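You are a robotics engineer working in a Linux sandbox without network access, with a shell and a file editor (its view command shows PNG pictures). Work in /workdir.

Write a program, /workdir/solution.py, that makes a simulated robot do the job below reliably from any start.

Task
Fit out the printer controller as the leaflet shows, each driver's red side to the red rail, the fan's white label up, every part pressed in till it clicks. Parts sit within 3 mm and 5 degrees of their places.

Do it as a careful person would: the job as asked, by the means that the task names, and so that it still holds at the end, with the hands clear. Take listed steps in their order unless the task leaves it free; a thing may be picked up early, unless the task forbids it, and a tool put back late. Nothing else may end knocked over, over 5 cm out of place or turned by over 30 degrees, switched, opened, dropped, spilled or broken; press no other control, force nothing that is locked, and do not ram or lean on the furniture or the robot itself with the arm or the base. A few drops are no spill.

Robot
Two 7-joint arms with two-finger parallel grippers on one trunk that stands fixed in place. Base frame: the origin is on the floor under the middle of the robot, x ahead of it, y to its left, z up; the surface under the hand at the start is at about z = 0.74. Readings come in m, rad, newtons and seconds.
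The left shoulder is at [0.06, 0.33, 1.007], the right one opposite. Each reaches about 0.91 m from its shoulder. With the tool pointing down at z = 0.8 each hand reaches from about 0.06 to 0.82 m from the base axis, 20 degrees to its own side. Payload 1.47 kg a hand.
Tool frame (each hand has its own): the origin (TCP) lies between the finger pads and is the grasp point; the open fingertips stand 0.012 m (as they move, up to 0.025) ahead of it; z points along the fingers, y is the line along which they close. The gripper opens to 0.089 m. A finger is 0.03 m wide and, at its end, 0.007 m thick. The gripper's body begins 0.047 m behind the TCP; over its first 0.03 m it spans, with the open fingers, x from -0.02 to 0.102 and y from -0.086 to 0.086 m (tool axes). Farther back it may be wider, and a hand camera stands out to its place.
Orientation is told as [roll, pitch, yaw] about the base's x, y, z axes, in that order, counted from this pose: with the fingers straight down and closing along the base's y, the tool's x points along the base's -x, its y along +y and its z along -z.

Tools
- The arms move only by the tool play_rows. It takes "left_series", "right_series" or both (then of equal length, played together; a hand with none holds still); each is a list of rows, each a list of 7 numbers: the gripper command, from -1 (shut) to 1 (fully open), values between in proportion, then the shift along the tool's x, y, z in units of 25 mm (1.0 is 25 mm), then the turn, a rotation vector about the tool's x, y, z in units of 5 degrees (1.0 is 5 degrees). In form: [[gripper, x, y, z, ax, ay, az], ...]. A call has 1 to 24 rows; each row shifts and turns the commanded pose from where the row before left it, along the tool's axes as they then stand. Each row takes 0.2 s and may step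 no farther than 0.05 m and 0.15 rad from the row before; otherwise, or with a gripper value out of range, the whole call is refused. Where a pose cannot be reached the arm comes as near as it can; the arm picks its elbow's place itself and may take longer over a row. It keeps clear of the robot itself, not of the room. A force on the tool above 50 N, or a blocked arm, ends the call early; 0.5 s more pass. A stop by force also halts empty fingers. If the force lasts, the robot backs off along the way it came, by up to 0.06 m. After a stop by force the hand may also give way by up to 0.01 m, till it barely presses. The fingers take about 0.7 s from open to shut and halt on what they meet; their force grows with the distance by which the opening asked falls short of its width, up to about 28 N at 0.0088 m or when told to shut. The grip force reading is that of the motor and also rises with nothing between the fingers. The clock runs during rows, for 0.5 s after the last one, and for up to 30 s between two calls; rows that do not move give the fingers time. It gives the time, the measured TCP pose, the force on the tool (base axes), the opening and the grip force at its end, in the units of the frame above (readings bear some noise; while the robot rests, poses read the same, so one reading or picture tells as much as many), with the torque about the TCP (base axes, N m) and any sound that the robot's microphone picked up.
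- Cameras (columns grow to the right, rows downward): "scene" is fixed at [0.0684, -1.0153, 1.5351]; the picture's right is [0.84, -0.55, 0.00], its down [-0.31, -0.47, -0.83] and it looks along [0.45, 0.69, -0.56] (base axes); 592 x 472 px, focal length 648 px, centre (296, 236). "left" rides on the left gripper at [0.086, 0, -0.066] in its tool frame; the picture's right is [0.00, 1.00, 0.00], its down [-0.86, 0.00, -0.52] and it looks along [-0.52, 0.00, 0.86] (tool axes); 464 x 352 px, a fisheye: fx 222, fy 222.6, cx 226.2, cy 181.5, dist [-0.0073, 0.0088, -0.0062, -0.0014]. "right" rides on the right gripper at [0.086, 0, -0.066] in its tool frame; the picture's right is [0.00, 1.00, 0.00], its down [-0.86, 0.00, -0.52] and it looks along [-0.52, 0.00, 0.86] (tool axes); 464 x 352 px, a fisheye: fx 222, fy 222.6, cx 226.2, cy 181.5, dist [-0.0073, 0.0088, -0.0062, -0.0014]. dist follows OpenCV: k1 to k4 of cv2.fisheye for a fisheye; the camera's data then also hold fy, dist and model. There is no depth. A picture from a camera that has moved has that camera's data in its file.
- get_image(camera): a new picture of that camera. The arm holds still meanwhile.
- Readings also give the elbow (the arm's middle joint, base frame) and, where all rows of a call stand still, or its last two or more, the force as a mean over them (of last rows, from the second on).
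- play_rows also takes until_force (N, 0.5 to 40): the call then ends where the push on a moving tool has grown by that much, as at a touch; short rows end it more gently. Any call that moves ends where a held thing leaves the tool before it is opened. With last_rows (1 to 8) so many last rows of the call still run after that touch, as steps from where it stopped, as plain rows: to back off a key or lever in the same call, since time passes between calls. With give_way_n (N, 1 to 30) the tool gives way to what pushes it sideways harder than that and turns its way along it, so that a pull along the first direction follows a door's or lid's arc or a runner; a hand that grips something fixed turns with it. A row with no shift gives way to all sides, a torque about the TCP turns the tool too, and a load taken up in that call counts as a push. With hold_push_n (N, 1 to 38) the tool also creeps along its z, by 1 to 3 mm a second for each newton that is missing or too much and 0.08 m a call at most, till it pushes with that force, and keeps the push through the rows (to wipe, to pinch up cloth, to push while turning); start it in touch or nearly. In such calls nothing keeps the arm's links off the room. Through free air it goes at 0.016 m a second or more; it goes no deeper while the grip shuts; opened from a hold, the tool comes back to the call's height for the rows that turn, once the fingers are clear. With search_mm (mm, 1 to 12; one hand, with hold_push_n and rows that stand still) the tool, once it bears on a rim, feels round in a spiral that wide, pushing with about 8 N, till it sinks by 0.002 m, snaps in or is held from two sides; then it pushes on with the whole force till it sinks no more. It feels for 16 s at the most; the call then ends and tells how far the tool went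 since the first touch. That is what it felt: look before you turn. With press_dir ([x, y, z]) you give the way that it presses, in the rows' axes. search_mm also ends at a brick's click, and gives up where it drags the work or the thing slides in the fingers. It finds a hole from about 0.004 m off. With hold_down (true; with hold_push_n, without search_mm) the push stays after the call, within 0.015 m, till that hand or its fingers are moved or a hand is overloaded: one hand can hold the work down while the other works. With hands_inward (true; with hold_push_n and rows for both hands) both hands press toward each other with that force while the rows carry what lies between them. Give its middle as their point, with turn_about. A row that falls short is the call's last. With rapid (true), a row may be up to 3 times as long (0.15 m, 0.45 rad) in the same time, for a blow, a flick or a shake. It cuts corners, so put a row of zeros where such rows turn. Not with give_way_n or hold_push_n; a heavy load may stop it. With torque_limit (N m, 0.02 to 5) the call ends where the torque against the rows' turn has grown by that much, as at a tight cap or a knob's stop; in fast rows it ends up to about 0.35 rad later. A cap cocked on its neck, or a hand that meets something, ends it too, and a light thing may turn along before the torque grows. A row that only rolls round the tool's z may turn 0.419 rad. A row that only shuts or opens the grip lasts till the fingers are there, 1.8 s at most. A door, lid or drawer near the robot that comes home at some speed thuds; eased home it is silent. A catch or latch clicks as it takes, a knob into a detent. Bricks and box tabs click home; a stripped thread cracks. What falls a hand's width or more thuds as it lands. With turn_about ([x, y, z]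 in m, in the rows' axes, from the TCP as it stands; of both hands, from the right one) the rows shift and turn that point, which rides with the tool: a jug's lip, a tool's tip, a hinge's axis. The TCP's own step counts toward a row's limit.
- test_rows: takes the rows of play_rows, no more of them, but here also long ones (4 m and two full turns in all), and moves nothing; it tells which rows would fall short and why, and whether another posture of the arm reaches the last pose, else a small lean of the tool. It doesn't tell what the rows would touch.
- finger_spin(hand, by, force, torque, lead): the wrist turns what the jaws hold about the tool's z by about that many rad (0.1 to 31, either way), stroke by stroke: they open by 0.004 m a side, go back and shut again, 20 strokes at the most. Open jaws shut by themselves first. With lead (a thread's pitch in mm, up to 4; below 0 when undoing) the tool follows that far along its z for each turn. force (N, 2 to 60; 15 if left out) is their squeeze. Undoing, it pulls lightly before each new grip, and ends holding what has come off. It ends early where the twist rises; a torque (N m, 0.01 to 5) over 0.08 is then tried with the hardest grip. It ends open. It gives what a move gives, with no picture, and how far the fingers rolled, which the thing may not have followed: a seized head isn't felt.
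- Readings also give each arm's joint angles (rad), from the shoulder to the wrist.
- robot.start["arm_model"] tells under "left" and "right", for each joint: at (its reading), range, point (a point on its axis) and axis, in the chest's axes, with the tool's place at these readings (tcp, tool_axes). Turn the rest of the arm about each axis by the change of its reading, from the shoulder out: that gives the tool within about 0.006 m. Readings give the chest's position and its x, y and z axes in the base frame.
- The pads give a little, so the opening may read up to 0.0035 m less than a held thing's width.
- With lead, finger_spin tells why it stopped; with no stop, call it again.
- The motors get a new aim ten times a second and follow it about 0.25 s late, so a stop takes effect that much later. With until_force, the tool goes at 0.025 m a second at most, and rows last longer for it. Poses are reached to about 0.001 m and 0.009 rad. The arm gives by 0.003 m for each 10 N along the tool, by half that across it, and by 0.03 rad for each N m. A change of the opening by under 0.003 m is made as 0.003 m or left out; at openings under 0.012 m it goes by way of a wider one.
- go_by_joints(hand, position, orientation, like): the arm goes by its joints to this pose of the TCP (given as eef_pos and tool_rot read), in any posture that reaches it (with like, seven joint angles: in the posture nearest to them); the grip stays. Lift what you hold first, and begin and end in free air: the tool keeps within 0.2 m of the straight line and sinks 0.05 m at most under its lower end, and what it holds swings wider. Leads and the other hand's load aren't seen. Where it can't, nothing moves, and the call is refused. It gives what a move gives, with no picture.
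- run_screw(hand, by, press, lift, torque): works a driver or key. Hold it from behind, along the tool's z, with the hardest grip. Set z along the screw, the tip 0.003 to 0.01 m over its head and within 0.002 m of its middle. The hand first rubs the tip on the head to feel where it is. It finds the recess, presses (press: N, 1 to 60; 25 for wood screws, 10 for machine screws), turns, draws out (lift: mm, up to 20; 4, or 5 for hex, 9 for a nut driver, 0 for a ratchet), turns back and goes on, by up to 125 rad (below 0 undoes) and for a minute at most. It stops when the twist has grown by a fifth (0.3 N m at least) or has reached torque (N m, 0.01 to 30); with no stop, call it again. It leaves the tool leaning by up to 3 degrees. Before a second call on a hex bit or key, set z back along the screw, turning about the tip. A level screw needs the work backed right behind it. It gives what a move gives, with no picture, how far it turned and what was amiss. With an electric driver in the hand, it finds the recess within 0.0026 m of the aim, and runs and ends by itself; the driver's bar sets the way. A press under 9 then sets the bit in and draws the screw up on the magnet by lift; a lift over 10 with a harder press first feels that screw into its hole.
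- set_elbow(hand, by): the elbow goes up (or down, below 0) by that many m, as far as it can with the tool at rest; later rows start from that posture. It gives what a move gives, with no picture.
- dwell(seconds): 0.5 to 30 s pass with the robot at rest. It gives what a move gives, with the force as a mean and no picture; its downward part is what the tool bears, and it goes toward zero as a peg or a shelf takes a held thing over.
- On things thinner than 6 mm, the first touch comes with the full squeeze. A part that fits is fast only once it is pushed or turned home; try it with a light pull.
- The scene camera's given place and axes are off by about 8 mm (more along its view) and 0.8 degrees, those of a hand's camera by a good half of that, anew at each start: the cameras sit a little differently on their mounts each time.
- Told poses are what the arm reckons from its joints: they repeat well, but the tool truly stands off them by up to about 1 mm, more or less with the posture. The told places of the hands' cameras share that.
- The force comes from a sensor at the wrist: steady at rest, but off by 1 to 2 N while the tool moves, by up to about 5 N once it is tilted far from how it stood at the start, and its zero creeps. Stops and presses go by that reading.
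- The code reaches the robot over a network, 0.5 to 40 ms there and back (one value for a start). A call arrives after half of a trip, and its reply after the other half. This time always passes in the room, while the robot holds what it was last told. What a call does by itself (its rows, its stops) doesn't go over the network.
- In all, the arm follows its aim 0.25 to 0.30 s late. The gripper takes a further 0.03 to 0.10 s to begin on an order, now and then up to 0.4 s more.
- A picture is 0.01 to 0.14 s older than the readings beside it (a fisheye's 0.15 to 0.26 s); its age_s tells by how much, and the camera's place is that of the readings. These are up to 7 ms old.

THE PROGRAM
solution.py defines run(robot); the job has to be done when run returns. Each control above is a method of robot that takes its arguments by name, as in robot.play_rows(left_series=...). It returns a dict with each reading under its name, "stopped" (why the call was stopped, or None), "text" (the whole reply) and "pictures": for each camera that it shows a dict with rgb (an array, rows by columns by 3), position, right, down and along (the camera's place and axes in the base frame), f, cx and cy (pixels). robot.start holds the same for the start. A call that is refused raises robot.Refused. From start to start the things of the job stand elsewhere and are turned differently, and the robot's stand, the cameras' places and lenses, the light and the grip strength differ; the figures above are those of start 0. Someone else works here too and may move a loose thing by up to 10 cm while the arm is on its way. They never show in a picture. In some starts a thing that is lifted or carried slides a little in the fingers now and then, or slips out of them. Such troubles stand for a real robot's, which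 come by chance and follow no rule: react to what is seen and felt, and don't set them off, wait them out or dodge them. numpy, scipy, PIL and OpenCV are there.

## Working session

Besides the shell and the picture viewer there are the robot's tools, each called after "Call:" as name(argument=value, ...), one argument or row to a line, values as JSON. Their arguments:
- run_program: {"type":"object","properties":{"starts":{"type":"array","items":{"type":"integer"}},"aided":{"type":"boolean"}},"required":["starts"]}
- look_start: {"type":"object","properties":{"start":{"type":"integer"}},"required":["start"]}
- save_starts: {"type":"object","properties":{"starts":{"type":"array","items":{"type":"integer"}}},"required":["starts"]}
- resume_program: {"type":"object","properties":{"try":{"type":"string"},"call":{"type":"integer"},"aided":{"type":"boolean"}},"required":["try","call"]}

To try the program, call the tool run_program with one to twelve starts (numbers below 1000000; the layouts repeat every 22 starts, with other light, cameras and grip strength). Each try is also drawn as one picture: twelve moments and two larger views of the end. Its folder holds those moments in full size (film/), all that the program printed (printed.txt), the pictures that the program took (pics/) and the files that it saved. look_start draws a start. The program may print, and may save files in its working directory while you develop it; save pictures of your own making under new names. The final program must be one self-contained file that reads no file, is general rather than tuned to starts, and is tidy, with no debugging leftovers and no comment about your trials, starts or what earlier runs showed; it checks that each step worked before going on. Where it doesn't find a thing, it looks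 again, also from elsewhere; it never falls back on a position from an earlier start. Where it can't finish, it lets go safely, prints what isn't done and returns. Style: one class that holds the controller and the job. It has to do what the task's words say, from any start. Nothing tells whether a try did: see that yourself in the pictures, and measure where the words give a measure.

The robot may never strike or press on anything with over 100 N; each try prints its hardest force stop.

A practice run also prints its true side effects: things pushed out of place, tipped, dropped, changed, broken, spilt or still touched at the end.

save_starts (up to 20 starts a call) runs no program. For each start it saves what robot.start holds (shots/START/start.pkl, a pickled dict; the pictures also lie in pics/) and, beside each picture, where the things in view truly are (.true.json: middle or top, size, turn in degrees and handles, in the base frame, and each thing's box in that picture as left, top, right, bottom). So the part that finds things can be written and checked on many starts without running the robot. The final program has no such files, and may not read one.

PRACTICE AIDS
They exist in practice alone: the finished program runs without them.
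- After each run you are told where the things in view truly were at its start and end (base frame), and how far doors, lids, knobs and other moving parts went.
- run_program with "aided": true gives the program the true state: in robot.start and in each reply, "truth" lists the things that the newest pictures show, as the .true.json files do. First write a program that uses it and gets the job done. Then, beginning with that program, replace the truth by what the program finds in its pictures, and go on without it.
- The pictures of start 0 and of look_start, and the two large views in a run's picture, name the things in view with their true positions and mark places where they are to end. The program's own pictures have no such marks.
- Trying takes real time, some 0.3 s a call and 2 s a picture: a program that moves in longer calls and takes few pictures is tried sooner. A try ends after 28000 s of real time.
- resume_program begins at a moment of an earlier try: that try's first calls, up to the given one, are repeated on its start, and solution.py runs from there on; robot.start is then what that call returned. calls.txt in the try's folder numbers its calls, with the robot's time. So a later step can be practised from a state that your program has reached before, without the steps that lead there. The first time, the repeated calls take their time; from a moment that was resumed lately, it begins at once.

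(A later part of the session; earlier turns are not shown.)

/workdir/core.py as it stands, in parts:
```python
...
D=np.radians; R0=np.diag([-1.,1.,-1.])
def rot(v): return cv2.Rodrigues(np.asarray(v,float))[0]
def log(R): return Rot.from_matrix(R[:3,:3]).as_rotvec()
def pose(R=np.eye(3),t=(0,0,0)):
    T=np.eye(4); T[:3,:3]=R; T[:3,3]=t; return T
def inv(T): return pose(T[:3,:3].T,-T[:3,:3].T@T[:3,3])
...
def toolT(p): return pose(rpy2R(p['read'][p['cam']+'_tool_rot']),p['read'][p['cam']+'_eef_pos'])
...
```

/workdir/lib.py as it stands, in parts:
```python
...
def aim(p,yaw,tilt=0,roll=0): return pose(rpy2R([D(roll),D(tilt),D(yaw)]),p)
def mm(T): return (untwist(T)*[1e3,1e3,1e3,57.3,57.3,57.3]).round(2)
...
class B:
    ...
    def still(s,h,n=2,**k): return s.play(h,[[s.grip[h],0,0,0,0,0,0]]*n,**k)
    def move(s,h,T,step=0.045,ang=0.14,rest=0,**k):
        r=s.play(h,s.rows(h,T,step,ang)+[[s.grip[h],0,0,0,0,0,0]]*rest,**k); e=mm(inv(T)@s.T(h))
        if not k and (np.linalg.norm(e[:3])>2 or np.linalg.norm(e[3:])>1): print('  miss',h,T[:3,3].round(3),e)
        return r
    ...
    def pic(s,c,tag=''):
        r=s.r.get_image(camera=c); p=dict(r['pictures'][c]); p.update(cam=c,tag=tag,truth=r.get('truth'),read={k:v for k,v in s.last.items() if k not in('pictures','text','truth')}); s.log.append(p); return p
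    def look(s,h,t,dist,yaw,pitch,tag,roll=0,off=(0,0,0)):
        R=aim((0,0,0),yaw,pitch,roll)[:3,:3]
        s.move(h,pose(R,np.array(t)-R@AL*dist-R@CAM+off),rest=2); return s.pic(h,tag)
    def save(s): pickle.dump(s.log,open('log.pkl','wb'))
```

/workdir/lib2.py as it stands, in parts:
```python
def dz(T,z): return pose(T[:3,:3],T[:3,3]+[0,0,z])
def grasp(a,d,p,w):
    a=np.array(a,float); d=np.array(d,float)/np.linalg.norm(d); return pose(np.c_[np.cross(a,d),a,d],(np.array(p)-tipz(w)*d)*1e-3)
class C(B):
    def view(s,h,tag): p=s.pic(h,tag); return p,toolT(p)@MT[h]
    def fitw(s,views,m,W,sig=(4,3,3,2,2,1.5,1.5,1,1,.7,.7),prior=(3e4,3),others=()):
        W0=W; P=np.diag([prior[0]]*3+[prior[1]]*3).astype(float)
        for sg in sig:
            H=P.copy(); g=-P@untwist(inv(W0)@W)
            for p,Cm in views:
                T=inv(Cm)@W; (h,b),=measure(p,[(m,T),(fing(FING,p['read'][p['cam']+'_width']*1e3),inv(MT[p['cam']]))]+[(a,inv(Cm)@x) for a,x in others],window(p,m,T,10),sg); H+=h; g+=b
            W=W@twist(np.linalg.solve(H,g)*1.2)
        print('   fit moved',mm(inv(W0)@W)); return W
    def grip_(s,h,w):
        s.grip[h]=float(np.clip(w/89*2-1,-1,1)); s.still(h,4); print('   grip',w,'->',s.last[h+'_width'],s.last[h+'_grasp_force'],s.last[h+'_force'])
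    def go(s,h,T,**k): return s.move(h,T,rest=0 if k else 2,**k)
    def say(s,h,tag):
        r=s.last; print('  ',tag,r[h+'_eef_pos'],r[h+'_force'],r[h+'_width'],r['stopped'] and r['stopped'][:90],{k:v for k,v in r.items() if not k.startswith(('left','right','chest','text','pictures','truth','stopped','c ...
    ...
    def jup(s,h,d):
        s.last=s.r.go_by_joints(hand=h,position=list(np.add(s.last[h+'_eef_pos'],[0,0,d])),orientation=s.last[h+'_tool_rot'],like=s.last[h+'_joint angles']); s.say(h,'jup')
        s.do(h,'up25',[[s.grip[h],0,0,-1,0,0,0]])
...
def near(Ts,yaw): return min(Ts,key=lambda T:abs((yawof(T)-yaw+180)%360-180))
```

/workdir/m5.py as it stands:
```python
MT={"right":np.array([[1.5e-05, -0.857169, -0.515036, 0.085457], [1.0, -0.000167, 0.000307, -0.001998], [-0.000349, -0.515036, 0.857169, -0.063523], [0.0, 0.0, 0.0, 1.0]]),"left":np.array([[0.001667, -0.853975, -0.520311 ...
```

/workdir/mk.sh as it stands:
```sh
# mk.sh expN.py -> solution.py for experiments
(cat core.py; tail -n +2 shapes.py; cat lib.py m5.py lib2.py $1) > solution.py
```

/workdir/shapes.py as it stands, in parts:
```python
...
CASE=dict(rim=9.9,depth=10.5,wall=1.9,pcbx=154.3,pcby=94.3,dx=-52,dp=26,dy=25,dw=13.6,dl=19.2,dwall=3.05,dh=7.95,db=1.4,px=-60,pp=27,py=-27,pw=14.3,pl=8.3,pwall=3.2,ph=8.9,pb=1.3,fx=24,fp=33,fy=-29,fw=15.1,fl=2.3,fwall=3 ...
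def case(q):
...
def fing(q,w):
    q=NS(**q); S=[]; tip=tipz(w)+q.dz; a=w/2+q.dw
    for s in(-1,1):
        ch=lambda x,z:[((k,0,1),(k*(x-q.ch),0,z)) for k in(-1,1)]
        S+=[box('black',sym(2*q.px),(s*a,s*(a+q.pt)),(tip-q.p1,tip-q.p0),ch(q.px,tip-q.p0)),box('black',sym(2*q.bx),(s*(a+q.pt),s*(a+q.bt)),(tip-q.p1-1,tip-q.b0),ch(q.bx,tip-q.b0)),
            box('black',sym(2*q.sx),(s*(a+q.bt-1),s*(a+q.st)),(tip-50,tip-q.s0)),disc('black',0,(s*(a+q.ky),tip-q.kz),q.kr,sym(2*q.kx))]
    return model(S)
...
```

View /workdir/runs/010_start5/film.png

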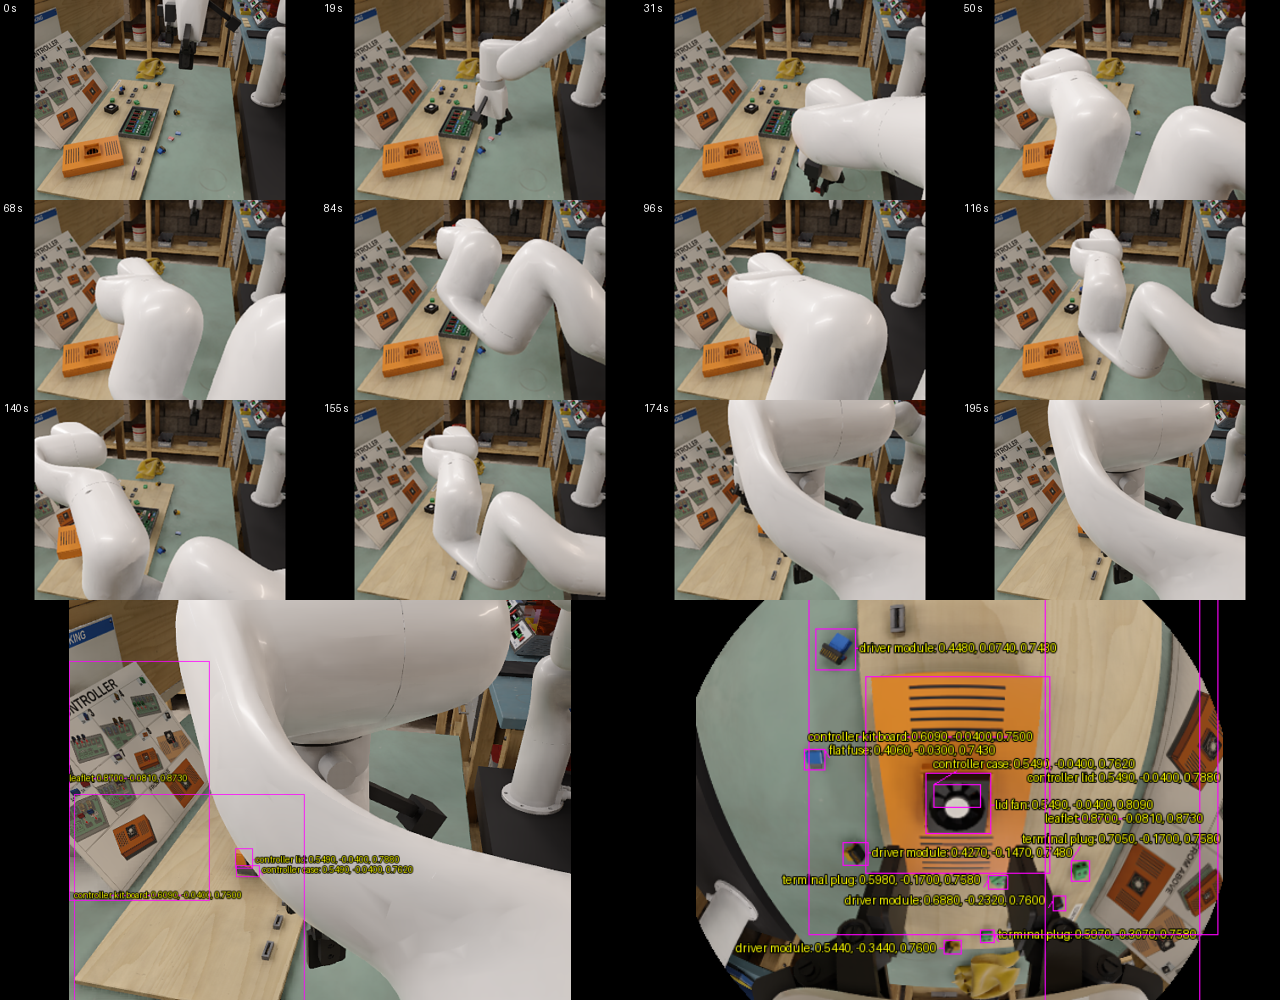

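```bash
cd /workdir
cat > exp7.py <<'EOF'
def run(robot):
    b=C(robot); h='right'; MT[h]=np.array(M0)
    try:
        b.move('left',aim([0.4,0.35,1.05],0)); b.grip_(h,20); mc=case(CASE); W=np.array(W0)
        b.look(h,W[:3,3],.18,-60,15,'case'); W=b.fitw([(b.log[-1],toolT(b.log[-1])@MT[h])],mc,W); print(W.round(3))
        T=near([W@grasp((0,k,0),(0,0,-1),(0,-53,1.2),2) for k in(1,-1)],-20); b.go(h,dz(T,.04)); b.grip_(h,13); b.go(h,dz(T,.012)); b.move(h,T,step=.002,until_force=4); b.say(h,'down'); b.grip_(h,0); G=inv(b.T(h))@W
        b.go(h,dz(T,.04)); b.still(h,3); b.say(h,'weight'); print(b.last['right_wrist_torque']); v=b.view(h,'carried'); b.fitw([v],mc,b.T(h)@G,sig=(5,5,4,4,3,3,2,2,1.5,1,.7)); b.pic('scene')
        T=pose(rot([0,0,D(-90)]),[.385,-.05,.751])@inv(G); b.go(h,dz(T,.05)); b.still(h,3); v=b.view(h,'carried'); b.fitw([v],mc,b.T(h)@G,sig=(5,5,4,4,3,3,2,2,1.5,1,.7)); b.go(h,dz(T,.02)); b.move(h,dz(T,-.002),step=.002,until_force=6); b.say(h,'set'); print(mm(inv(T)@b.T(h))); b.grip_(h,13); b.jup(h,.03)
        b.go(h,aim([.4,-.3,1.0],-30))
    finally: b.save()
EOF
python3 - <<'EOF' >> exp7.py
from core import *
q,Ms=pickle.load(open('tmp/fing.pkl','rb')); _,Ts,M=pickle.load(open('tmp/case3_0.pkl','rb')); L=pickle.load(open('runs/005_start0/log.pkl','rb'))
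print('M0=',Ms[1].round(6).tolist()); print('W0=',(toolT(L[4])@M@Ts[0]).round(6).tolist())
EOF
sh mk.sh exp7.py
```

```text
(no output)
```

Call:
run_program(
  starts=[0],
)

```text
start 0: the program ran to its end; ended at 33 s after 22 calls; force stops 0; side effects: none; picture: runs/011_start0/film.png
truly, at the start (base frame, m): controller case middle [0.506, -0.087, 0.759], turned -21.0 degrees; driver module middle [0.741, -0.33, 0.76], turned 149.0 degrees; driver module middle [0.482, -0.32, 0.748], turned -62.0 degrees; driver module middle [0.614, -0.224, 0.76], turned 163.0 degrees; driver module middle [0.462, -0.241, 0.748], turned 35.0 degrees; driver module middle [0.563, -0.375, 0.76], turned -169.0 degrees; terminal plug middle [0.653, -0.437, 0.751], turned -6.0 degrees; terminal plug middle [0.751, -0.383, 0.758], turned 13.0 degrees; terminal plug middle [0.764, -0.257, 0.758], turned -57.0 degrees; flat fuse middle [0.578, 0.012, 0.755], turned 10.0 degrees; flat fuse middle [0.525, 0.09, 0.755], turned -132.0 degrees; wifi module middle [0.554, 0.145, 0.767], turned -90.0 degrees; controller lid middle [0.721, 0.162, 0.774], turned 120.0 degrees; lid fan middle [0.741, -0.061, 0.762], turned -22.0 degrees; controller kit board middle [0.659, -0.09, 0.75], turned -90.0 degrees
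truly, at the end (base frame, m): controller case middle [0.453, -0.071, 0.756], turned -53.0 degrees; driver module middle [0.741, -0.33, 0.76], turned 149.0 degrees; driver module middle [0.482, -0.32, 0.748], turned -62.0 degrees; driver module middle [0.614, -0.224, 0.76], turned 163.0 degrees; driver module middle [0.462, -0.241, 0.748], turned 35.0 degrees; driver module middle [0.563, -0.375, 0.76], turned -169.0 degrees; terminal plug middle [0.653, -0.437, 0.751], turned -6.0 degrees; terminal plug middle [0.751, -0.383, 0.758], turned 13.0 degrees; terminal plug middle [0.764, -0.257, 0.758], turned -57.0 degrees; flat fuse middle [0.578, 0.012, 0.755], turned 10.0 degrees; flat fuse middle [0.525, 0.09, 0.755], turned -132.0 degrees; wifi module middle [0.554, 0.145, 0.767], turned -90.0 degrees; controller lid middle [0.721, 0.162, 0.774], turned 120.0 degrees; lid fan middle [0.741, -0.061, 0.762], turned -22.0 degrees; controller kit board middle [0.659, -0.09, 0.75], turned -90.0 degrees; microfibre cloth middle [0.658, -0.563, 0.76], its own corners [[0.646, -0.548, 0.741], [0.603, -0.633, 0.741], [0.73, -0.577, 0.741], [0.723, -0.46, 0.741]], 22% lying open
   grip 20 -> 0.02 0.0 [0.1, 0.1, 0.1]
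   fit moved [ 0.33 -0.23  0.35  0.33 -0.31  0.09]
[[ 0.931  0.347 -0.112  0.507]
 [-0.349  0.937 -0.002 -0.088]
 [ 0.104  0.041  0.994  0.759]
 [ 0.     0.     0.     1.   ]]
   grip 13 -> 0.0127 0.1 [-0.3, 0.2, -0.3]
STOP stopped in row 7 (right hand): the force on the tool changed by as much as was asked; the commanded pose now lies on the row's line, as far along as the tool got
   down [0.4856, -0.1374, 0.7831] [-0.2, -0.1, 0.3] 0.0127 stopped in row 7 (right hand): the force on the tool changed by as much as was asked; the  {}
   grip 0 -> 0.0029 25.8 [0.2, 0.3, -0.4]
  miss right [ 0.486 -0.138  0.822] [ 0.57 -1.64  2.31  0.45  0.18 -0.25]
   weight [0.4852, -0.1388, 0.8204] [-1.8, -0.9, -4.7] 0.0039 None {}
[-0.14, 0.0, 0.06]
   fit moved [-0.53 -0.76 -0.19 -1.53 -0.44 -0.42]
STOP stopped in row 7 (right hand): the held thing left the tool; the commanded pose is now the measured one
  miss right [ 0.333 -0.05   0.828] [-27.03  46.56   0.5   -1.8   -0.92 -20.9 ]
   fit moved [ 1.08 -0.99 -0.35  1.87  1.72 -0.32]
   set [0.3328, -0.0498, 0.7761] [-0.4, -0.1, 0.2] 0.0 None {}
[-0.2   0.12  1.59 -0.03  0.    0.1 ]
   grip 13 -> 0.0127 0.0 [-0.3, 0.0, 0.1]
   jup [0.3329, -0.0496, 0.8058] [-0.3, 0.0, -0.3] 0.0127 None {}
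   up25 0.7s [0.3329, -0.0503, 0.8308] [-0.1, 0.0, -0.4] 0.0127 None {}
```

```bash
cd /workdir; ls -la; wc -l *.py
```

```text
total 180
drwxr-xr-x  7 agent agent  4096 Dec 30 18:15 .
drwxr-xr-x 22 root  root   4096 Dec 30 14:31 ..
-rw-r--r--  1 agent agent  3603 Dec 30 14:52 ba.py
-rw-r--r--  1 agent agent  1823 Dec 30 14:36 base.py
-rw-r--r--  1 agent agent  7395 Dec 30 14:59 core.py
-rw-r--r--  1 agent agent  2380 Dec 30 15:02 dims.py
-rw-r--r--  1 agent agent  1315 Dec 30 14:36 exp1.py
-rw-r--r--  1 agent agent  3068 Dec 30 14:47 exp2.py
-rw-r--r--  1 agent agent  3229 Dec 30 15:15 exp3.py
-rw-r--r--  1 agent agent  3869 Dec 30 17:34 exp4.py
-rw-r--r--  1 agent agent   824 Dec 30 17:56 exp5.py
-rw-r--r--  1 agent agent  4784 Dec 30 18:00 exp6.py
-rw-r--r--  1 agent agent  1364 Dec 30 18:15 exp7.py
-rw-r--r--  1 agent agent  1961 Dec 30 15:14 kin.py
-rw-r--r--  1 agent agent  2533 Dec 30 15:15 lib.py
-rw-r--r--  1 agent agent  2458 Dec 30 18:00 lib2.py
-rw-r--r--  1 agent agent   345 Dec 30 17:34 m5.py
-rw-r--r--  1 agent agent   126 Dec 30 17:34 mk.sh
-rw-r--r--  1 agent agent   514 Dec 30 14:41 mont.py
drwxr-xr-x  2 agent agent  4096 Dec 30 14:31 pics
drwxr-xr-x 11 agent agent  4096 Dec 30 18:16 runs
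-rw-r--r--  1 agent agent  5000 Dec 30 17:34 shapes.py
-rw-r--r--  1 agent agent   592 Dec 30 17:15 sheet.py
drwxr-xr-x 30 agent agent  4096 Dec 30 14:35 shots
-rw-r--r--  1 agent agent 19076 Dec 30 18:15 solution.py
drwxr-xr-x  3 agent agent  4096 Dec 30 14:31 start0
-rw-r--r--  1 agent agent   609 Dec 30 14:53 t1.py
-rw-r--r--  1 agent agent   468 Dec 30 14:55 t2.py
-rw-r--r--  1 agent agent  1665 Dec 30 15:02 t3.py
-rw-r--r--  1 agent agent  1615 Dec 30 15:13 t4.py
-rw-r--r--  1 agent agent  1374 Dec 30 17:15 t5.py
-rw-r--r--  1 agent agent  2119 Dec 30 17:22 t6.py
-rw-r--r--  1 agent agent  2091 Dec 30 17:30 t7.py
-rw-r--r--  1 agent agent  1128 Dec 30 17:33 t8.py
drwxr-xr-x  2 agent agent  4096 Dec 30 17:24 tmp
-rw-r--r--  1 agent agent   252 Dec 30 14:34 up.py
-rw-r--r--  1 agent agent  1895 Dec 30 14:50 vis.py
   52 ba.py
   37 base.py
  113 core.py
   34 dims.py
   28 exp1.py
   45 exp2.py
   46 exp3.py
   39 exp4.py
   12 exp5.py
   44 exp6.py
   12 exp7.py
   34 kin.py
   42 lib.py
   36 lib2.py
    1 m5.py
   10 mont.py
   60 shapes.py
    8 sheet.py
  263 solution.py
   11 t1.py
    7 t2.py
   21 t3.py
   25 t4.py
   17 t5.py
   27 t6.py
   28 t7.py
   14 t8.py
    7 up.py
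   30 vis.py
 1103 total
```

```bash
cd /workdir; cat core.py; cat shapes.py; cat dims.py
```

```text
import numpy as np, cv2, pickle, itertools
from types import SimpleNamespace as NS
from scipy.spatial.transform import Rotation as Rot
np.set_printoptions(suppress=True,linewidth=160)
D=np.radians; R0=np.diag([-1.,1.,-1.])
def rot(v): return cv2.Rodrigues(np.asarray(v,float))[0]
def log(R): return Rot.from_matrix(R[:3,:3]).as_rotvec()
def pose(R=np.eye(3),t=(0,0,0)):
    T=np.eye(4); T[:3,:3]=R; T[:3,3]=t; return T
def inv(T): return pose(T[:3,:3].T,-T[:3,:3].T@T[:3,3])
def put(T,X): return np.asarray(X)@T[:3,:3].T+T[:3,3]
def twist(x): return pose(rot(x[3:6]),x[:3])
def untwist(T): return np.r_[T[:3,3],log(T)]
def rpy2R(r): return Rot.from_euler('xyz',r).as_matrix()@R0
MOUNT=pose(rot(D([-24.37,-24.47,87.63])),[.0864,0,-.0662])
def toolT(p): return pose(rpy2R(p['read'][p['cam']+'_tool_rot']),p['read'][p['cam']+'_eef_pos'])
def projc(p,X):
    r=np.hypot(X[...,0],X[...,1])+1e-12; th=np.arctan2(r,X[...,2]); k=p['dist']; t2=np.minimum(th*th,2.2)
    s=th*(1+t2*(k[0]+t2*(k[1]+t2*(k[2]+t2*k[3]))))/r
    return np.stack([p['cx']+p['f']*X[...,0]*s,p['cy']+p['fy']*X[...,1]*s],-1)
def rayc(p,uv):
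    uv=np.asarray(uv,float); x=(uv[...,0]-p['cx'])/p['f']; y=(uv[...,1]-p['cy'])/p['fy']; r=np.hypot(x,y)+1e-12; th=r.copy(); k=p['dist']
    for _ in range(6):
        t2=th*th; th=r/(1+t2*(k[0]+t2*(k[1]+t2*(k[2]+t2*k[3]))))
    return np.stack([np.sin(th)*x/r,np.sin(th)*y/r,np.cos(th)],-1)
_rays={}
def rays(p,ss):
    key=(ss,p['f'],p['cx'],p['cy'])
    if key not in _rays:
        h,w=p['rgb'].shape[:2]; v,u=np.mgrid[:h*ss,:w*ss]; uv=np.stack([u,v],-1)+.5
        if ss>1: uv=uv+np.random.default_rng(0).uniform(-.5,.5,uv.shape)
        _rays[key]=np.ascontiguousarray(rayc(p,uv/ss-.5).transpose(2,0,1),np.float32)
    return _rays[key]
AX=np.vstack([np.eye(3),-np.eye(3)])
def box(mat,x,y,z,cuts=()):
    lo,hi=np.sort([x,y,z],1).T; pl=[np.c_[AX,np.r_[hi,-lo]]]
    for n,q in cuts: n=np.array(n,float)/np.linalg.norm(n); pl.append([[*n,n@q]])
    pl=np.vstack(pl); pl[:,3]*=1e-3
    return NS(mat=mat,planes=pl,lo=lo*1e-3,hi=hi*1e-3)
def sym(a,c=0): return (c-a/2,c+a/2)
def disc(mat,axis,c,r,span):
    o=[i for i in range(3) if i!=axis]; s=[None]*3; s[axis]=span; s[o[0]]=sym(2*r,c[0]); s[o[1]]=sym(2*r,c[1]); cuts=[]
    for a in D([30,60,120,150,210,240,300,330]):
        n=np.zeros(3); n[o]=np.cos(a),np.sin(a); q=n*r; q[o]+=c; cuts.append((n,q))
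    return box(mat,*s,cuts)
def frame(mat,c,inner,wall,z,bevel,first=None):
    out=[]; a,b=inner[0]/2,inner[1]/2
    for s in(-1,1):
        out.append(box(first if first and s<0 else mat,(c[0]+s*a,c[0]+s*(a+wall)),sym(2*(b+wall),c[1]),z,[((-s,0,1),(c[0]+s*a,0,z[1]-bevel))] if bevel else ()))
        out.append(box(mat,sym(2*(a+bevel),c[0]),(c[1]+s*b,c[1]+s*(b+wall)),z,[((0,-s,1),(0,c[1]+s*b,z[1]-bevel))] if bevel else ()))
    return out
GRID=np.array(list(itertools.product((0,.5,1),repeat=3)))
def model(solids):
    lo=np.array([s.lo for s in solids]); hi=np.array([s.hi for s in solids]); n=[len(s.planes) for s in solids]
    return NS(solids=solids,planes=np.vstack([s.planes for s in solids]),first=np.r_[0,np.cumsum(n)],pts=lo[:,None]+GRID*(hi-lo)[:,None],lo=lo.min(0),hi=hi.max(0),mats=np.repeat([s.mat for s in solids],n))
def window(p,m,T,margin):
    uv=projc(p,put(T,m.pts)).reshape(-1,2); h,w=p['rgb'].shape[:2]
    return np.clip(np.r_[np.floor(uv.min(0))-margin,np.ceil(uv.max(0))+margin+1],0,[w,h,w,h]).astype(int)
def render(p,items,roi,ss):
    x0,y0,x1,y1=roi*ss; ray=rays(p,ss)[:,y0:y1,x0:x1]; near=np.zeros(ray.shape[1:],np.float32); face=np.zeros(near.shape,np.int32); base=1
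    for m,T in items:
        n=m.planes[:,:3]@T[:3,:3].T; d=m.planes[:,3]+n@T[:3,3]; k=(n/d[:,None]).astype(np.float32)
        uv=(projc(p,put(T,m.pts))+.5)*ss-[x0,y0]; lo,hi=uv.min(1),uv.max(1); pad=1+.03*(hi-lo).max(1,keepdims=True)
        bb=np.clip(np.c_[lo-pad,hi+pad+1],0,[x1-x0,y1-y0]*2).astype(int)
        for i,(a,b,c,e) in enumerate(bb):
            if a>=c or b>=e: continue
            ids=np.arange(m.first[i],m.first[i+1]); front=d[ids]<0
            if not front.any(): continue
            w=(k[ids]@ray[:,b:e,a:c].reshape(3,-1)).reshape(-1,e-b,c-a); wf=w[front]; enter=wf.min(0)
            hit=(enter>w[~front].max(0))&(enter>near[b:e,a:c])
            near[b:e,a:c][hit]=enter[hit]; face[b:e,a:c][hit]=base+ids[front][wf[:,hit].argmin(0)]
        base+=len(m.planes)
    return face,near
def blur(a,s): return cv2.GaussianBlur(a,(0,0),s,borderType=cv2.BORDER_REPLICATE)
def down(a,ss): return cv2.resize(a,None,fx=1/ss,fy=1/ss,interpolation=cv2.INTER_AREA)
def up(a,ss): return cv2.resize(a,None,fx=ss,fy=ss,interpolation=cv2.INTER_NEAREST)
def paint(obs,face,n,ss):
    f=face.ravel(); cnt=np.bincount(f,minlength=n)[:,None]
    def mean(img): img=up(img,ss).reshape(-1,3); return np.stack([np.bincount(f,img[:,c],n) for c in range(3)],1)/np.maximum(cnt,1)
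    free=down((face==0).astype(np.float32),ss); w=(blur(free,.8)**6+1e-9)[...,None]
    back=(blur(obs*w,2)+.01*blur(obs*w,6))/(blur(w,2)+.01*blur(w,6))[...,None]
    col=mean(obs).astype(np.float32)
    def draw(col,face=face,free=free): col[0]=0; return down(col[face],ss)+back*free[...,None]
    for _ in range(2): col=np.clip(col+mean(obs-blur(draw(col),.6)),0,1).astype(np.float32)
    return draw,col,cnt[:,0]
def band(a,s): return blur(a,s)-blur(a,3*s+1.5)
def measure(p,items,roi,sigma,ss=2,movers=(0,),full=False):
    x0,y0,x1,y1=roi; obs=p['rgb'][y0:y1,x0:x1].astype(np.float32)/255
    face,near=render(p,items,roi,ss); first=np.cumsum([1]+[len(m.planes) for m,_ in items])
    draw,col,cnt=paint(obs,face,first[-1],ss); syn=draw(col); bs=band(syn,np.hypot(sigma,.5)); r=band(obs,sigma)-bs
    gx=cv2.Sobel(bs,cv2.CV_32F,1,0,scale=1/8); gy=cv2.Sobel(bs,cv2.CV_32F,0,1,scale=1/8)
    edge=cv2.morphologyEx(face.astype(np.float32),cv2.MORPH_GRADIENT,np.ones((2,2)))>0; k=np.ones((2*int(ss*(sigma+.8))+1,)*2,np.uint8)
    front=cv2.dilate(np.where(edge,near,0),k)[::ss,::ss]; out=[]
    e=np.sqrt((r*r).sum(2)); g=np.sqrt((gx*gx+gy*gy).sum(2)); wt=1/(1+(e/(.02+.5*sigma*g))**2)/(.03+g)
    for i in movers:
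        own=(face>=first[i])&(face<first[i+1]); mine=cv2.dilate(np.where(edge&own,near,0),k)[::ss,::ss]
        v,u=np.nonzero((mine>0)&(mine>=front)); T=items[i][1]
        X=rays(p,1)[:,v+y0,u+x0].T/mine[v,u,None]; P=put(inv(T),X); uv=projc(p,X)
        A=np.stack([(projc(p,X+1e-5*T[:3,a])-uv)/1e-5 for a in range(3)],-1)
        A=np.concatenate([A,np.cross(P[:,None],A)],-1)
        J=-(gx[v,u,:,None]*A[:,None,0]+gy[v,u,:,None]*A[:,None,1]); Jw=(J*wt[v,u,None,None]).reshape(-1,6)
        out.append((Jw.T@J.reshape(-1,6),Jw.T@r[v,u].ravel())); last=(v,u,J,gx,gy)
    if full: return NS(last=last,out=out,obs=obs,syn=syn,r=r,wt=wt*(front>0),draw=draw,col=col,face=face,cnt=cnt)
    return out
def fit(p,m,T,others=(),sig=(2.5,2.5,1.5,1.5,1,.7,.7,.7)):
    for s in sig:
        (H,g),=measure(p,[(m,T),*others],window(p,m,T,8),s)
        T=T@twist(np.linalg.solve(H+np.diag([1e4]*3+[3]*3),g))
    return T,H
def show(p,items,roi,scale=4):
    face,_=render(p,items,roi,scale); x0,y0,x1,y1=roi
    im=cv2.resize(np.ascontiguousarray(p['rgb'][y0:y1,x0:x1,::-1]),None,fx=scale,fy=scale,interpolation=cv2.INTER_CUBIC); im=(255*(im/255)**.75).astype(np.uint8)
    f=cv2.medianBlur(face.astype(np.float32),3); e=cv2.morphologyEx(f,cv2.MORPH_GRADIENT,np.ones((2,2)))>0; im[e]=im[e]//2+np.array([127,0,127],np.uint8); return im
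from core import *
CASE=dict(rim=9.9,depth=10.5,wall=1.9,pcbx=154.3,pcby=94.3,dx=-52,dp=26,dy=25,dw=13.6,dl=19.2,dwall=3.05,dh=7.95,db=1.4,px=-60,pp=27,py=-27,pw=14.3,pl=8.3,pwall=3.2,ph=8.9,pb=1.3,fx=24,fp=33,fy=-29,fw=15.1,fl=2.3,fwall=3.05,fh=7.8,fb=1.2,wx=52,wy=-3,ww=20.6,wl=2.4,wwall=3.1,wh=7.9,wb=1.2,lx=-52,ly=8.85,lw=19.3,ll=6.3,kx=24,kp=33,ky=-40.2,kw=21,kl=6.4,cx=-5,cy=-7,cs=13.5,ch=1.7,ex=-62,ep=11,ey=-6,er=3.1,eh=5.2,ox=168.1,oy=108.2)
def case(q):
    q=NS(**q); S=frame('grey',(0,0),(q.ox-2*q.wall,q.oy-2*q.wall),q.wall,(-q.depth,q.rim),0)
    S+=[box('grey',sym(q.ox-2),sym(q.oy-2),(-q.depth,-q.depth+2)),box('pcb',sym(q.pcbx),sym(q.pcby),(-1.6,0))]
    for i in range(5):
        S+=frame('black',(q.dx+i*q.dp,q.dy),(q.dw,q.dl),q.dwall,(0,q.dh),q.db,'red')
        S.append(box('blue' if i<3 else 'yellow',sym(q.lw,q.lx+i*q.dp),sym(q.ll,q.ly),(0,.1)))
    for i in range(3): S+=frame('green',(q.px+i*q.pp,q.py),(q.pw,q.pl),q.pwall,(0,q.ph),q.pb)+[box('pcb',sym(q.pw,q.px+i*q.pp),sym(q.pl,q.py),(0,.1))]
    for i in range(2): S+=frame('black',(q.fx+i*q.fp,q.fy),(q.fw,q.fl),q.fwall,(0,q.fh),q.fb)+[box(('red','blue')[i],sym(q.kw,q.kx+i*q.kp),sym(q.kl,q.ky),(0,.1)),box('black',sym(q.fw,q.fx+i*q.fp),sym(q.fl,q.fy),(0,.1))]
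    S+=frame('white',(q.wx,q.wy),(q.ww,q.wl),q.wwall,(0,q.wh),q.wb)
    S.append(box('black',sym(q.cs,q.cx),sym(q.cs,q.cy),(0,q.ch)))
    for i in range(4): S.append(disc('silver',2,(q.ex+i*q.ep,q.ey),q.er,(0,q.eh)))
    return model(S)
def fingers(w,tip):
    S=[]
    for s in(-1,1):
        S+=[box('black',sym(32),(s*w/2,s*(w/2+6.5)),(tip-45,tip)),box('black',sym(26),(s*(w/2+6),s*(w/2+14)),(tip-55,tip-16)),box('black',sym(30),(s*(w/2+2),s*(w/2+24)),(tip-65,tip-40))]
    return model(S)

DRV=dict(bw=13.2,bl=18.8,bh=5.9,pw=15.1,pl=20.6,pt=3.45,sx=8.2,sw=3.7,sl=20.7,s0=5.45,s1=9.4,hw=10.7,hl=13.9,top=22.3)
def driver(q,c='blue'):
    q=NS(**q)
    return model([box('pins',sym(q.bw),sym(q.bl),(0,q.bh)),box(c,sym(q.pw),sym(q.pl),(q.s0+.2,q.s0+q.pt)),box('red',(-q.sx,-q.sx+q.sw),sym(q.sl),(q.s0,q.s1)),box('black',(q.sx,q.sx-q.sw),sym(q.sl),(q.s0,q.s1)),box(c,sym(q.hw),sym(q.hl),(q.bh,q.top))])
PLUG=dict(nw=13.8,nl=7.85,nh=8.2,bw=17.3,bl=12.7,top=22.6,sx=4.05,sz=15.9,sr=2.,sy=8.,hx=4.1,hw=4.3,hl=4.2)
def plug(q):
    q=NS(**q); S=[box('green',sym(q.nw),sym(q.nl),(0,q.nh+1)),box('green',sym(q.bw),sym(q.bl),(q.nh,q.top))]
    for s in(-1,1): S+=[disc('dark',1,(s*q.sx,q.sz),q.sr,sym(2*q.sy)),box('dark',sym(q.hw,s*q.hx),sym(q.hl),(q.top-1,q.top+.1))]
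    return model(S)
FUSE=dict(nw=14.4,nl=1.8,nh=6.3,bw=18.8,bl=4.8,top=18.8)
def fuse(q,c='red'):
    q=NS(**q); return model([box('silver',sym(q.nw),sym(q.nl),(0,q.nh+1)),box(c,sym(q.bw),sym(q.bl),(q.nh,q.top))])
def rest(m,upv,yaw,xy,z):
    upv=np.array(upv,float)/np.linalg.norm(upv); ax=np.cross(upv,[0,0,1.]); n=np.linalg.norm(ax)
    R=rot([0,0,yaw])@(rot(ax/n*np.arctan2(n,upv[2])) if n>1e-6 else rot([0,np.pi*(upv[2]<0),0]))
    c=R@(m.lo+m.hi)/2; return pose(R,[xy[0]-c[0],xy[1]-c[1],z-(m.pts@R[2]).min()])
def tipz(w): return 25.1-55+np.sqrt(55**2-((w-17)/2)**2)
FING={'px': 14.72, 'pt': 2.14, 'p0': 1.58, 'p1': 39.16, 'bx': 15.47, 'bt': 7.12, 'b0': 0.0, 'sx': 7.61, 'st': 13.95, 's0': 12.01, 'kx': 13.94, 'ky': 10.86, 'kz': 46.28, 'kr': 5.15, 'dz': 0.0, 'dw': 0.06, 'ch': 2.39}
def fing(q,w):
    q=NS(**q); S=[]; tip=tipz(w)+q.dz; a=w/2+q.dw
    for s in(-1,1):
        ch=lambda x,z:[((k,0,1),(k*(x-q.ch),0,z)) for k in(-1,1)]
        S+=[box('black',sym(2*q.px),(s*a,s*(a+q.pt)),(tip-q.p1,tip-q.p0),ch(q.px,tip-q.p0)),box('black',sym(2*q.bx),(s*(a+q.pt),s*(a+q.bt)),(tip-q.p1-1,tip-q.b0),ch(q.bx,tip-q.b0)),
            box('black',sym(2*q.sx),(s*(a+q.bt-1),s*(a+q.st)),(tip-50,tip-q.s0)),disc('black',0,(s*(a+q.ky),tip-q.kz),q.kr,sym(2*q.kx))]
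    return model(S)
LID=dict(ox=168.,oy=108.,top=28.,fi=40.8,fw=3.,fh=38.,fb=1.,v0=40.,vp=7.,vw=1.5,vl=60.,hr=16.4)
def lid(q):
    q=NS(**q); S=[box('orange',sym(q.ox),sym(q.oy),(0,q.top))]+frame('orange',(0,0),(q.fi,q.fi),q.fw,(q.top-1,q.fh),q.fb)
    S+=[box('dark',sym(q.vw,s*(q.v0+i*q.vp)),sym(q.vl),(q.top-1,q.top+.1)) for s in(-1,1) for i in range(6)]
    return model(S+[disc('dark',2,(0,0),q.hr,(q.top-1,q.top+.1))])
FAN=dict(w=40.,h=19.9,r=17.9,lr=7.7)
def fan(q):
    q=NS(**q); return model([box('black',sym(q.w),sym(q.w),(0,q.h)),disc('black',2,(0,0),q.r,(1,q.h+.05)),disc('white',2,(0,0),q.lr,(1,q.h+.2))])
WIFI=dict(hw=20.,hl=2.,h1=11.9,bw=24.4,bl=1.8,b0=10.,top=28.,sw=16.2,sl=5.2,s0=13.5,s1=21.2,ow=21.9,ol=3.4,wall=3.2,oh=6.9,ob=.8,o0=-1.,kw=24.4,kl=4.8,k0=7.6)
def wifi(q,holder=True):
    q=NS(**q); S=[box('black',sym(q.hw),sym(q.hl),(0,q.h1)),box('purple',sym(q.bw),sym(q.bl),(q.b0,q.top)),box('silver',sym(q.sw),sym(q.sl),(q.s0,q.s1)),box('black',sym(q.kw),sym(q.kl),(q.k0,q.h1))]
    return model(S+(frame('grey',(0,0),(q.ow,q.ol),q.wall,(q.o0,q.oh),q.ob) if holder else []))
HOLD=dict(w=14.3,l=8.3,wall=3.,h=8.,b=1.2)
def holder(q):
    q=NS(**q); return model(frame('grey',(0,0),(q.w,q.l),q.wall,(0,q.h),q.b))
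from core import *
import core
U=np.array([1e-3]*3+[.02]*3)
def refine(build,q,free,obs,iters=3,ss=3,sig=(.7,)*20,step=.3,intr=False,shared=None,prior=.3,verbose=True,tie=(.0002,.002)):
    """obs: list of [p,T,others]; shared: list of (group id, camera pose in world)"""
    q=dict(q); n=len(free)+3*intr
    for it in range(iters):
        m=build(q); plus=[(build({**q,k:q[k]+step}),build({**q,k:q[k]-step})) for k in free]
        N=n+6*len(obs); H=np.zeros((N,N)); g=np.zeros(N); tot=0
        for j,(p,T,oth) in enumerate(obs):
            roi=window(p,m,T,8); s=sig[it]; M=measure(p,[(m,T),*oth],roi,s,ss,full=True); v,u,Jp,gx,gy=M.last
            def img(mm,TT,pp=p):
                f,_=render(pp,[(mm,TT),*oth],roi,ss); f=np.where((M.cnt[f]>0)|(f==0),f,M.face)
                return M.draw(M.col,f,down((f==0).astype(np.float32),ss))
            J=[band((img(a,T)-img(b,T))/(2*step),np.hypot(s,.5))[v,u].ravel() for a,b in plus]
            if intr:
                a,b=gx[v,u],gy[v,u]; J+=[-(a*(u+roi[0]-p['cx'])[:,None]+b*(v+roi[1]-p['cy'])[:,None]).ravel()/p['f'],-a.ravel(),-b.ravel()]
            J=np.column_stack(J+[Jp.reshape(-1,6)*U]).astype(float); w=np.repeat(M.wt[v,u],3); r=M.r[v,u].ravel()
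            ids=np.r_[:n,n+6*j:n+6*j+6]; H[np.ix_(ids,ids)]+=(J*w[:,None]).T@J; g[ids]+=J.T@(w*r); tot+=np.abs(r).mean()
        if shared:
            for a in range(len(obs)):
                for b in range(a):
                    if shared[a][0]==shared[b][0]:
                        e=untwist(inv(shared[a][1]@obs[a][1])@shared[b][1]@obs[b][1])/U; Wt=np.diag((U/np.repeat(tie,3))**2)*.1
                        ia,ib=slice(n+6*a,n+6*a+6),slice(n+6*b,n+6*b+6)
                        H[ia,ia]+=Wt;H[ib,ib]+=Wt;H[ia,ib]-=Wt;H[ib,ia]-=Wt; g[ia]+=Wt@e; g[ib]-=Wt@e
        x=np.linalg.solve(H+np.diag([prior]*n+[.02]*(N-n)),g)*1.3
        for k,d in zip(free,x): q[k]+=float(np.clip(d*1.5,-.8,.8))
        for j,o in enumerate(obs):
            o[1]=o[1]@twist(x[n+6*j:n+6*j+6]*U)
            if intr: d=x[n-3:n]; o[0].update(f=o[0]['f']+d[0],fy=o[0]['fy']+d[0],cx=o[0]['cx']+d[1],cy=o[0]['cy']+d[2])
        if intr: core._rays.clear()
        if verbose: print(it,round(float(tot/len(obs)),5),'maxstep',abs(x[:len(free)]).max().round(2),[round(float(obs[0][0][k]),2) for k in('f','cx','cy')],flush=True)
    print({k:round(v,2) for k,v in q.items()}); return q
```

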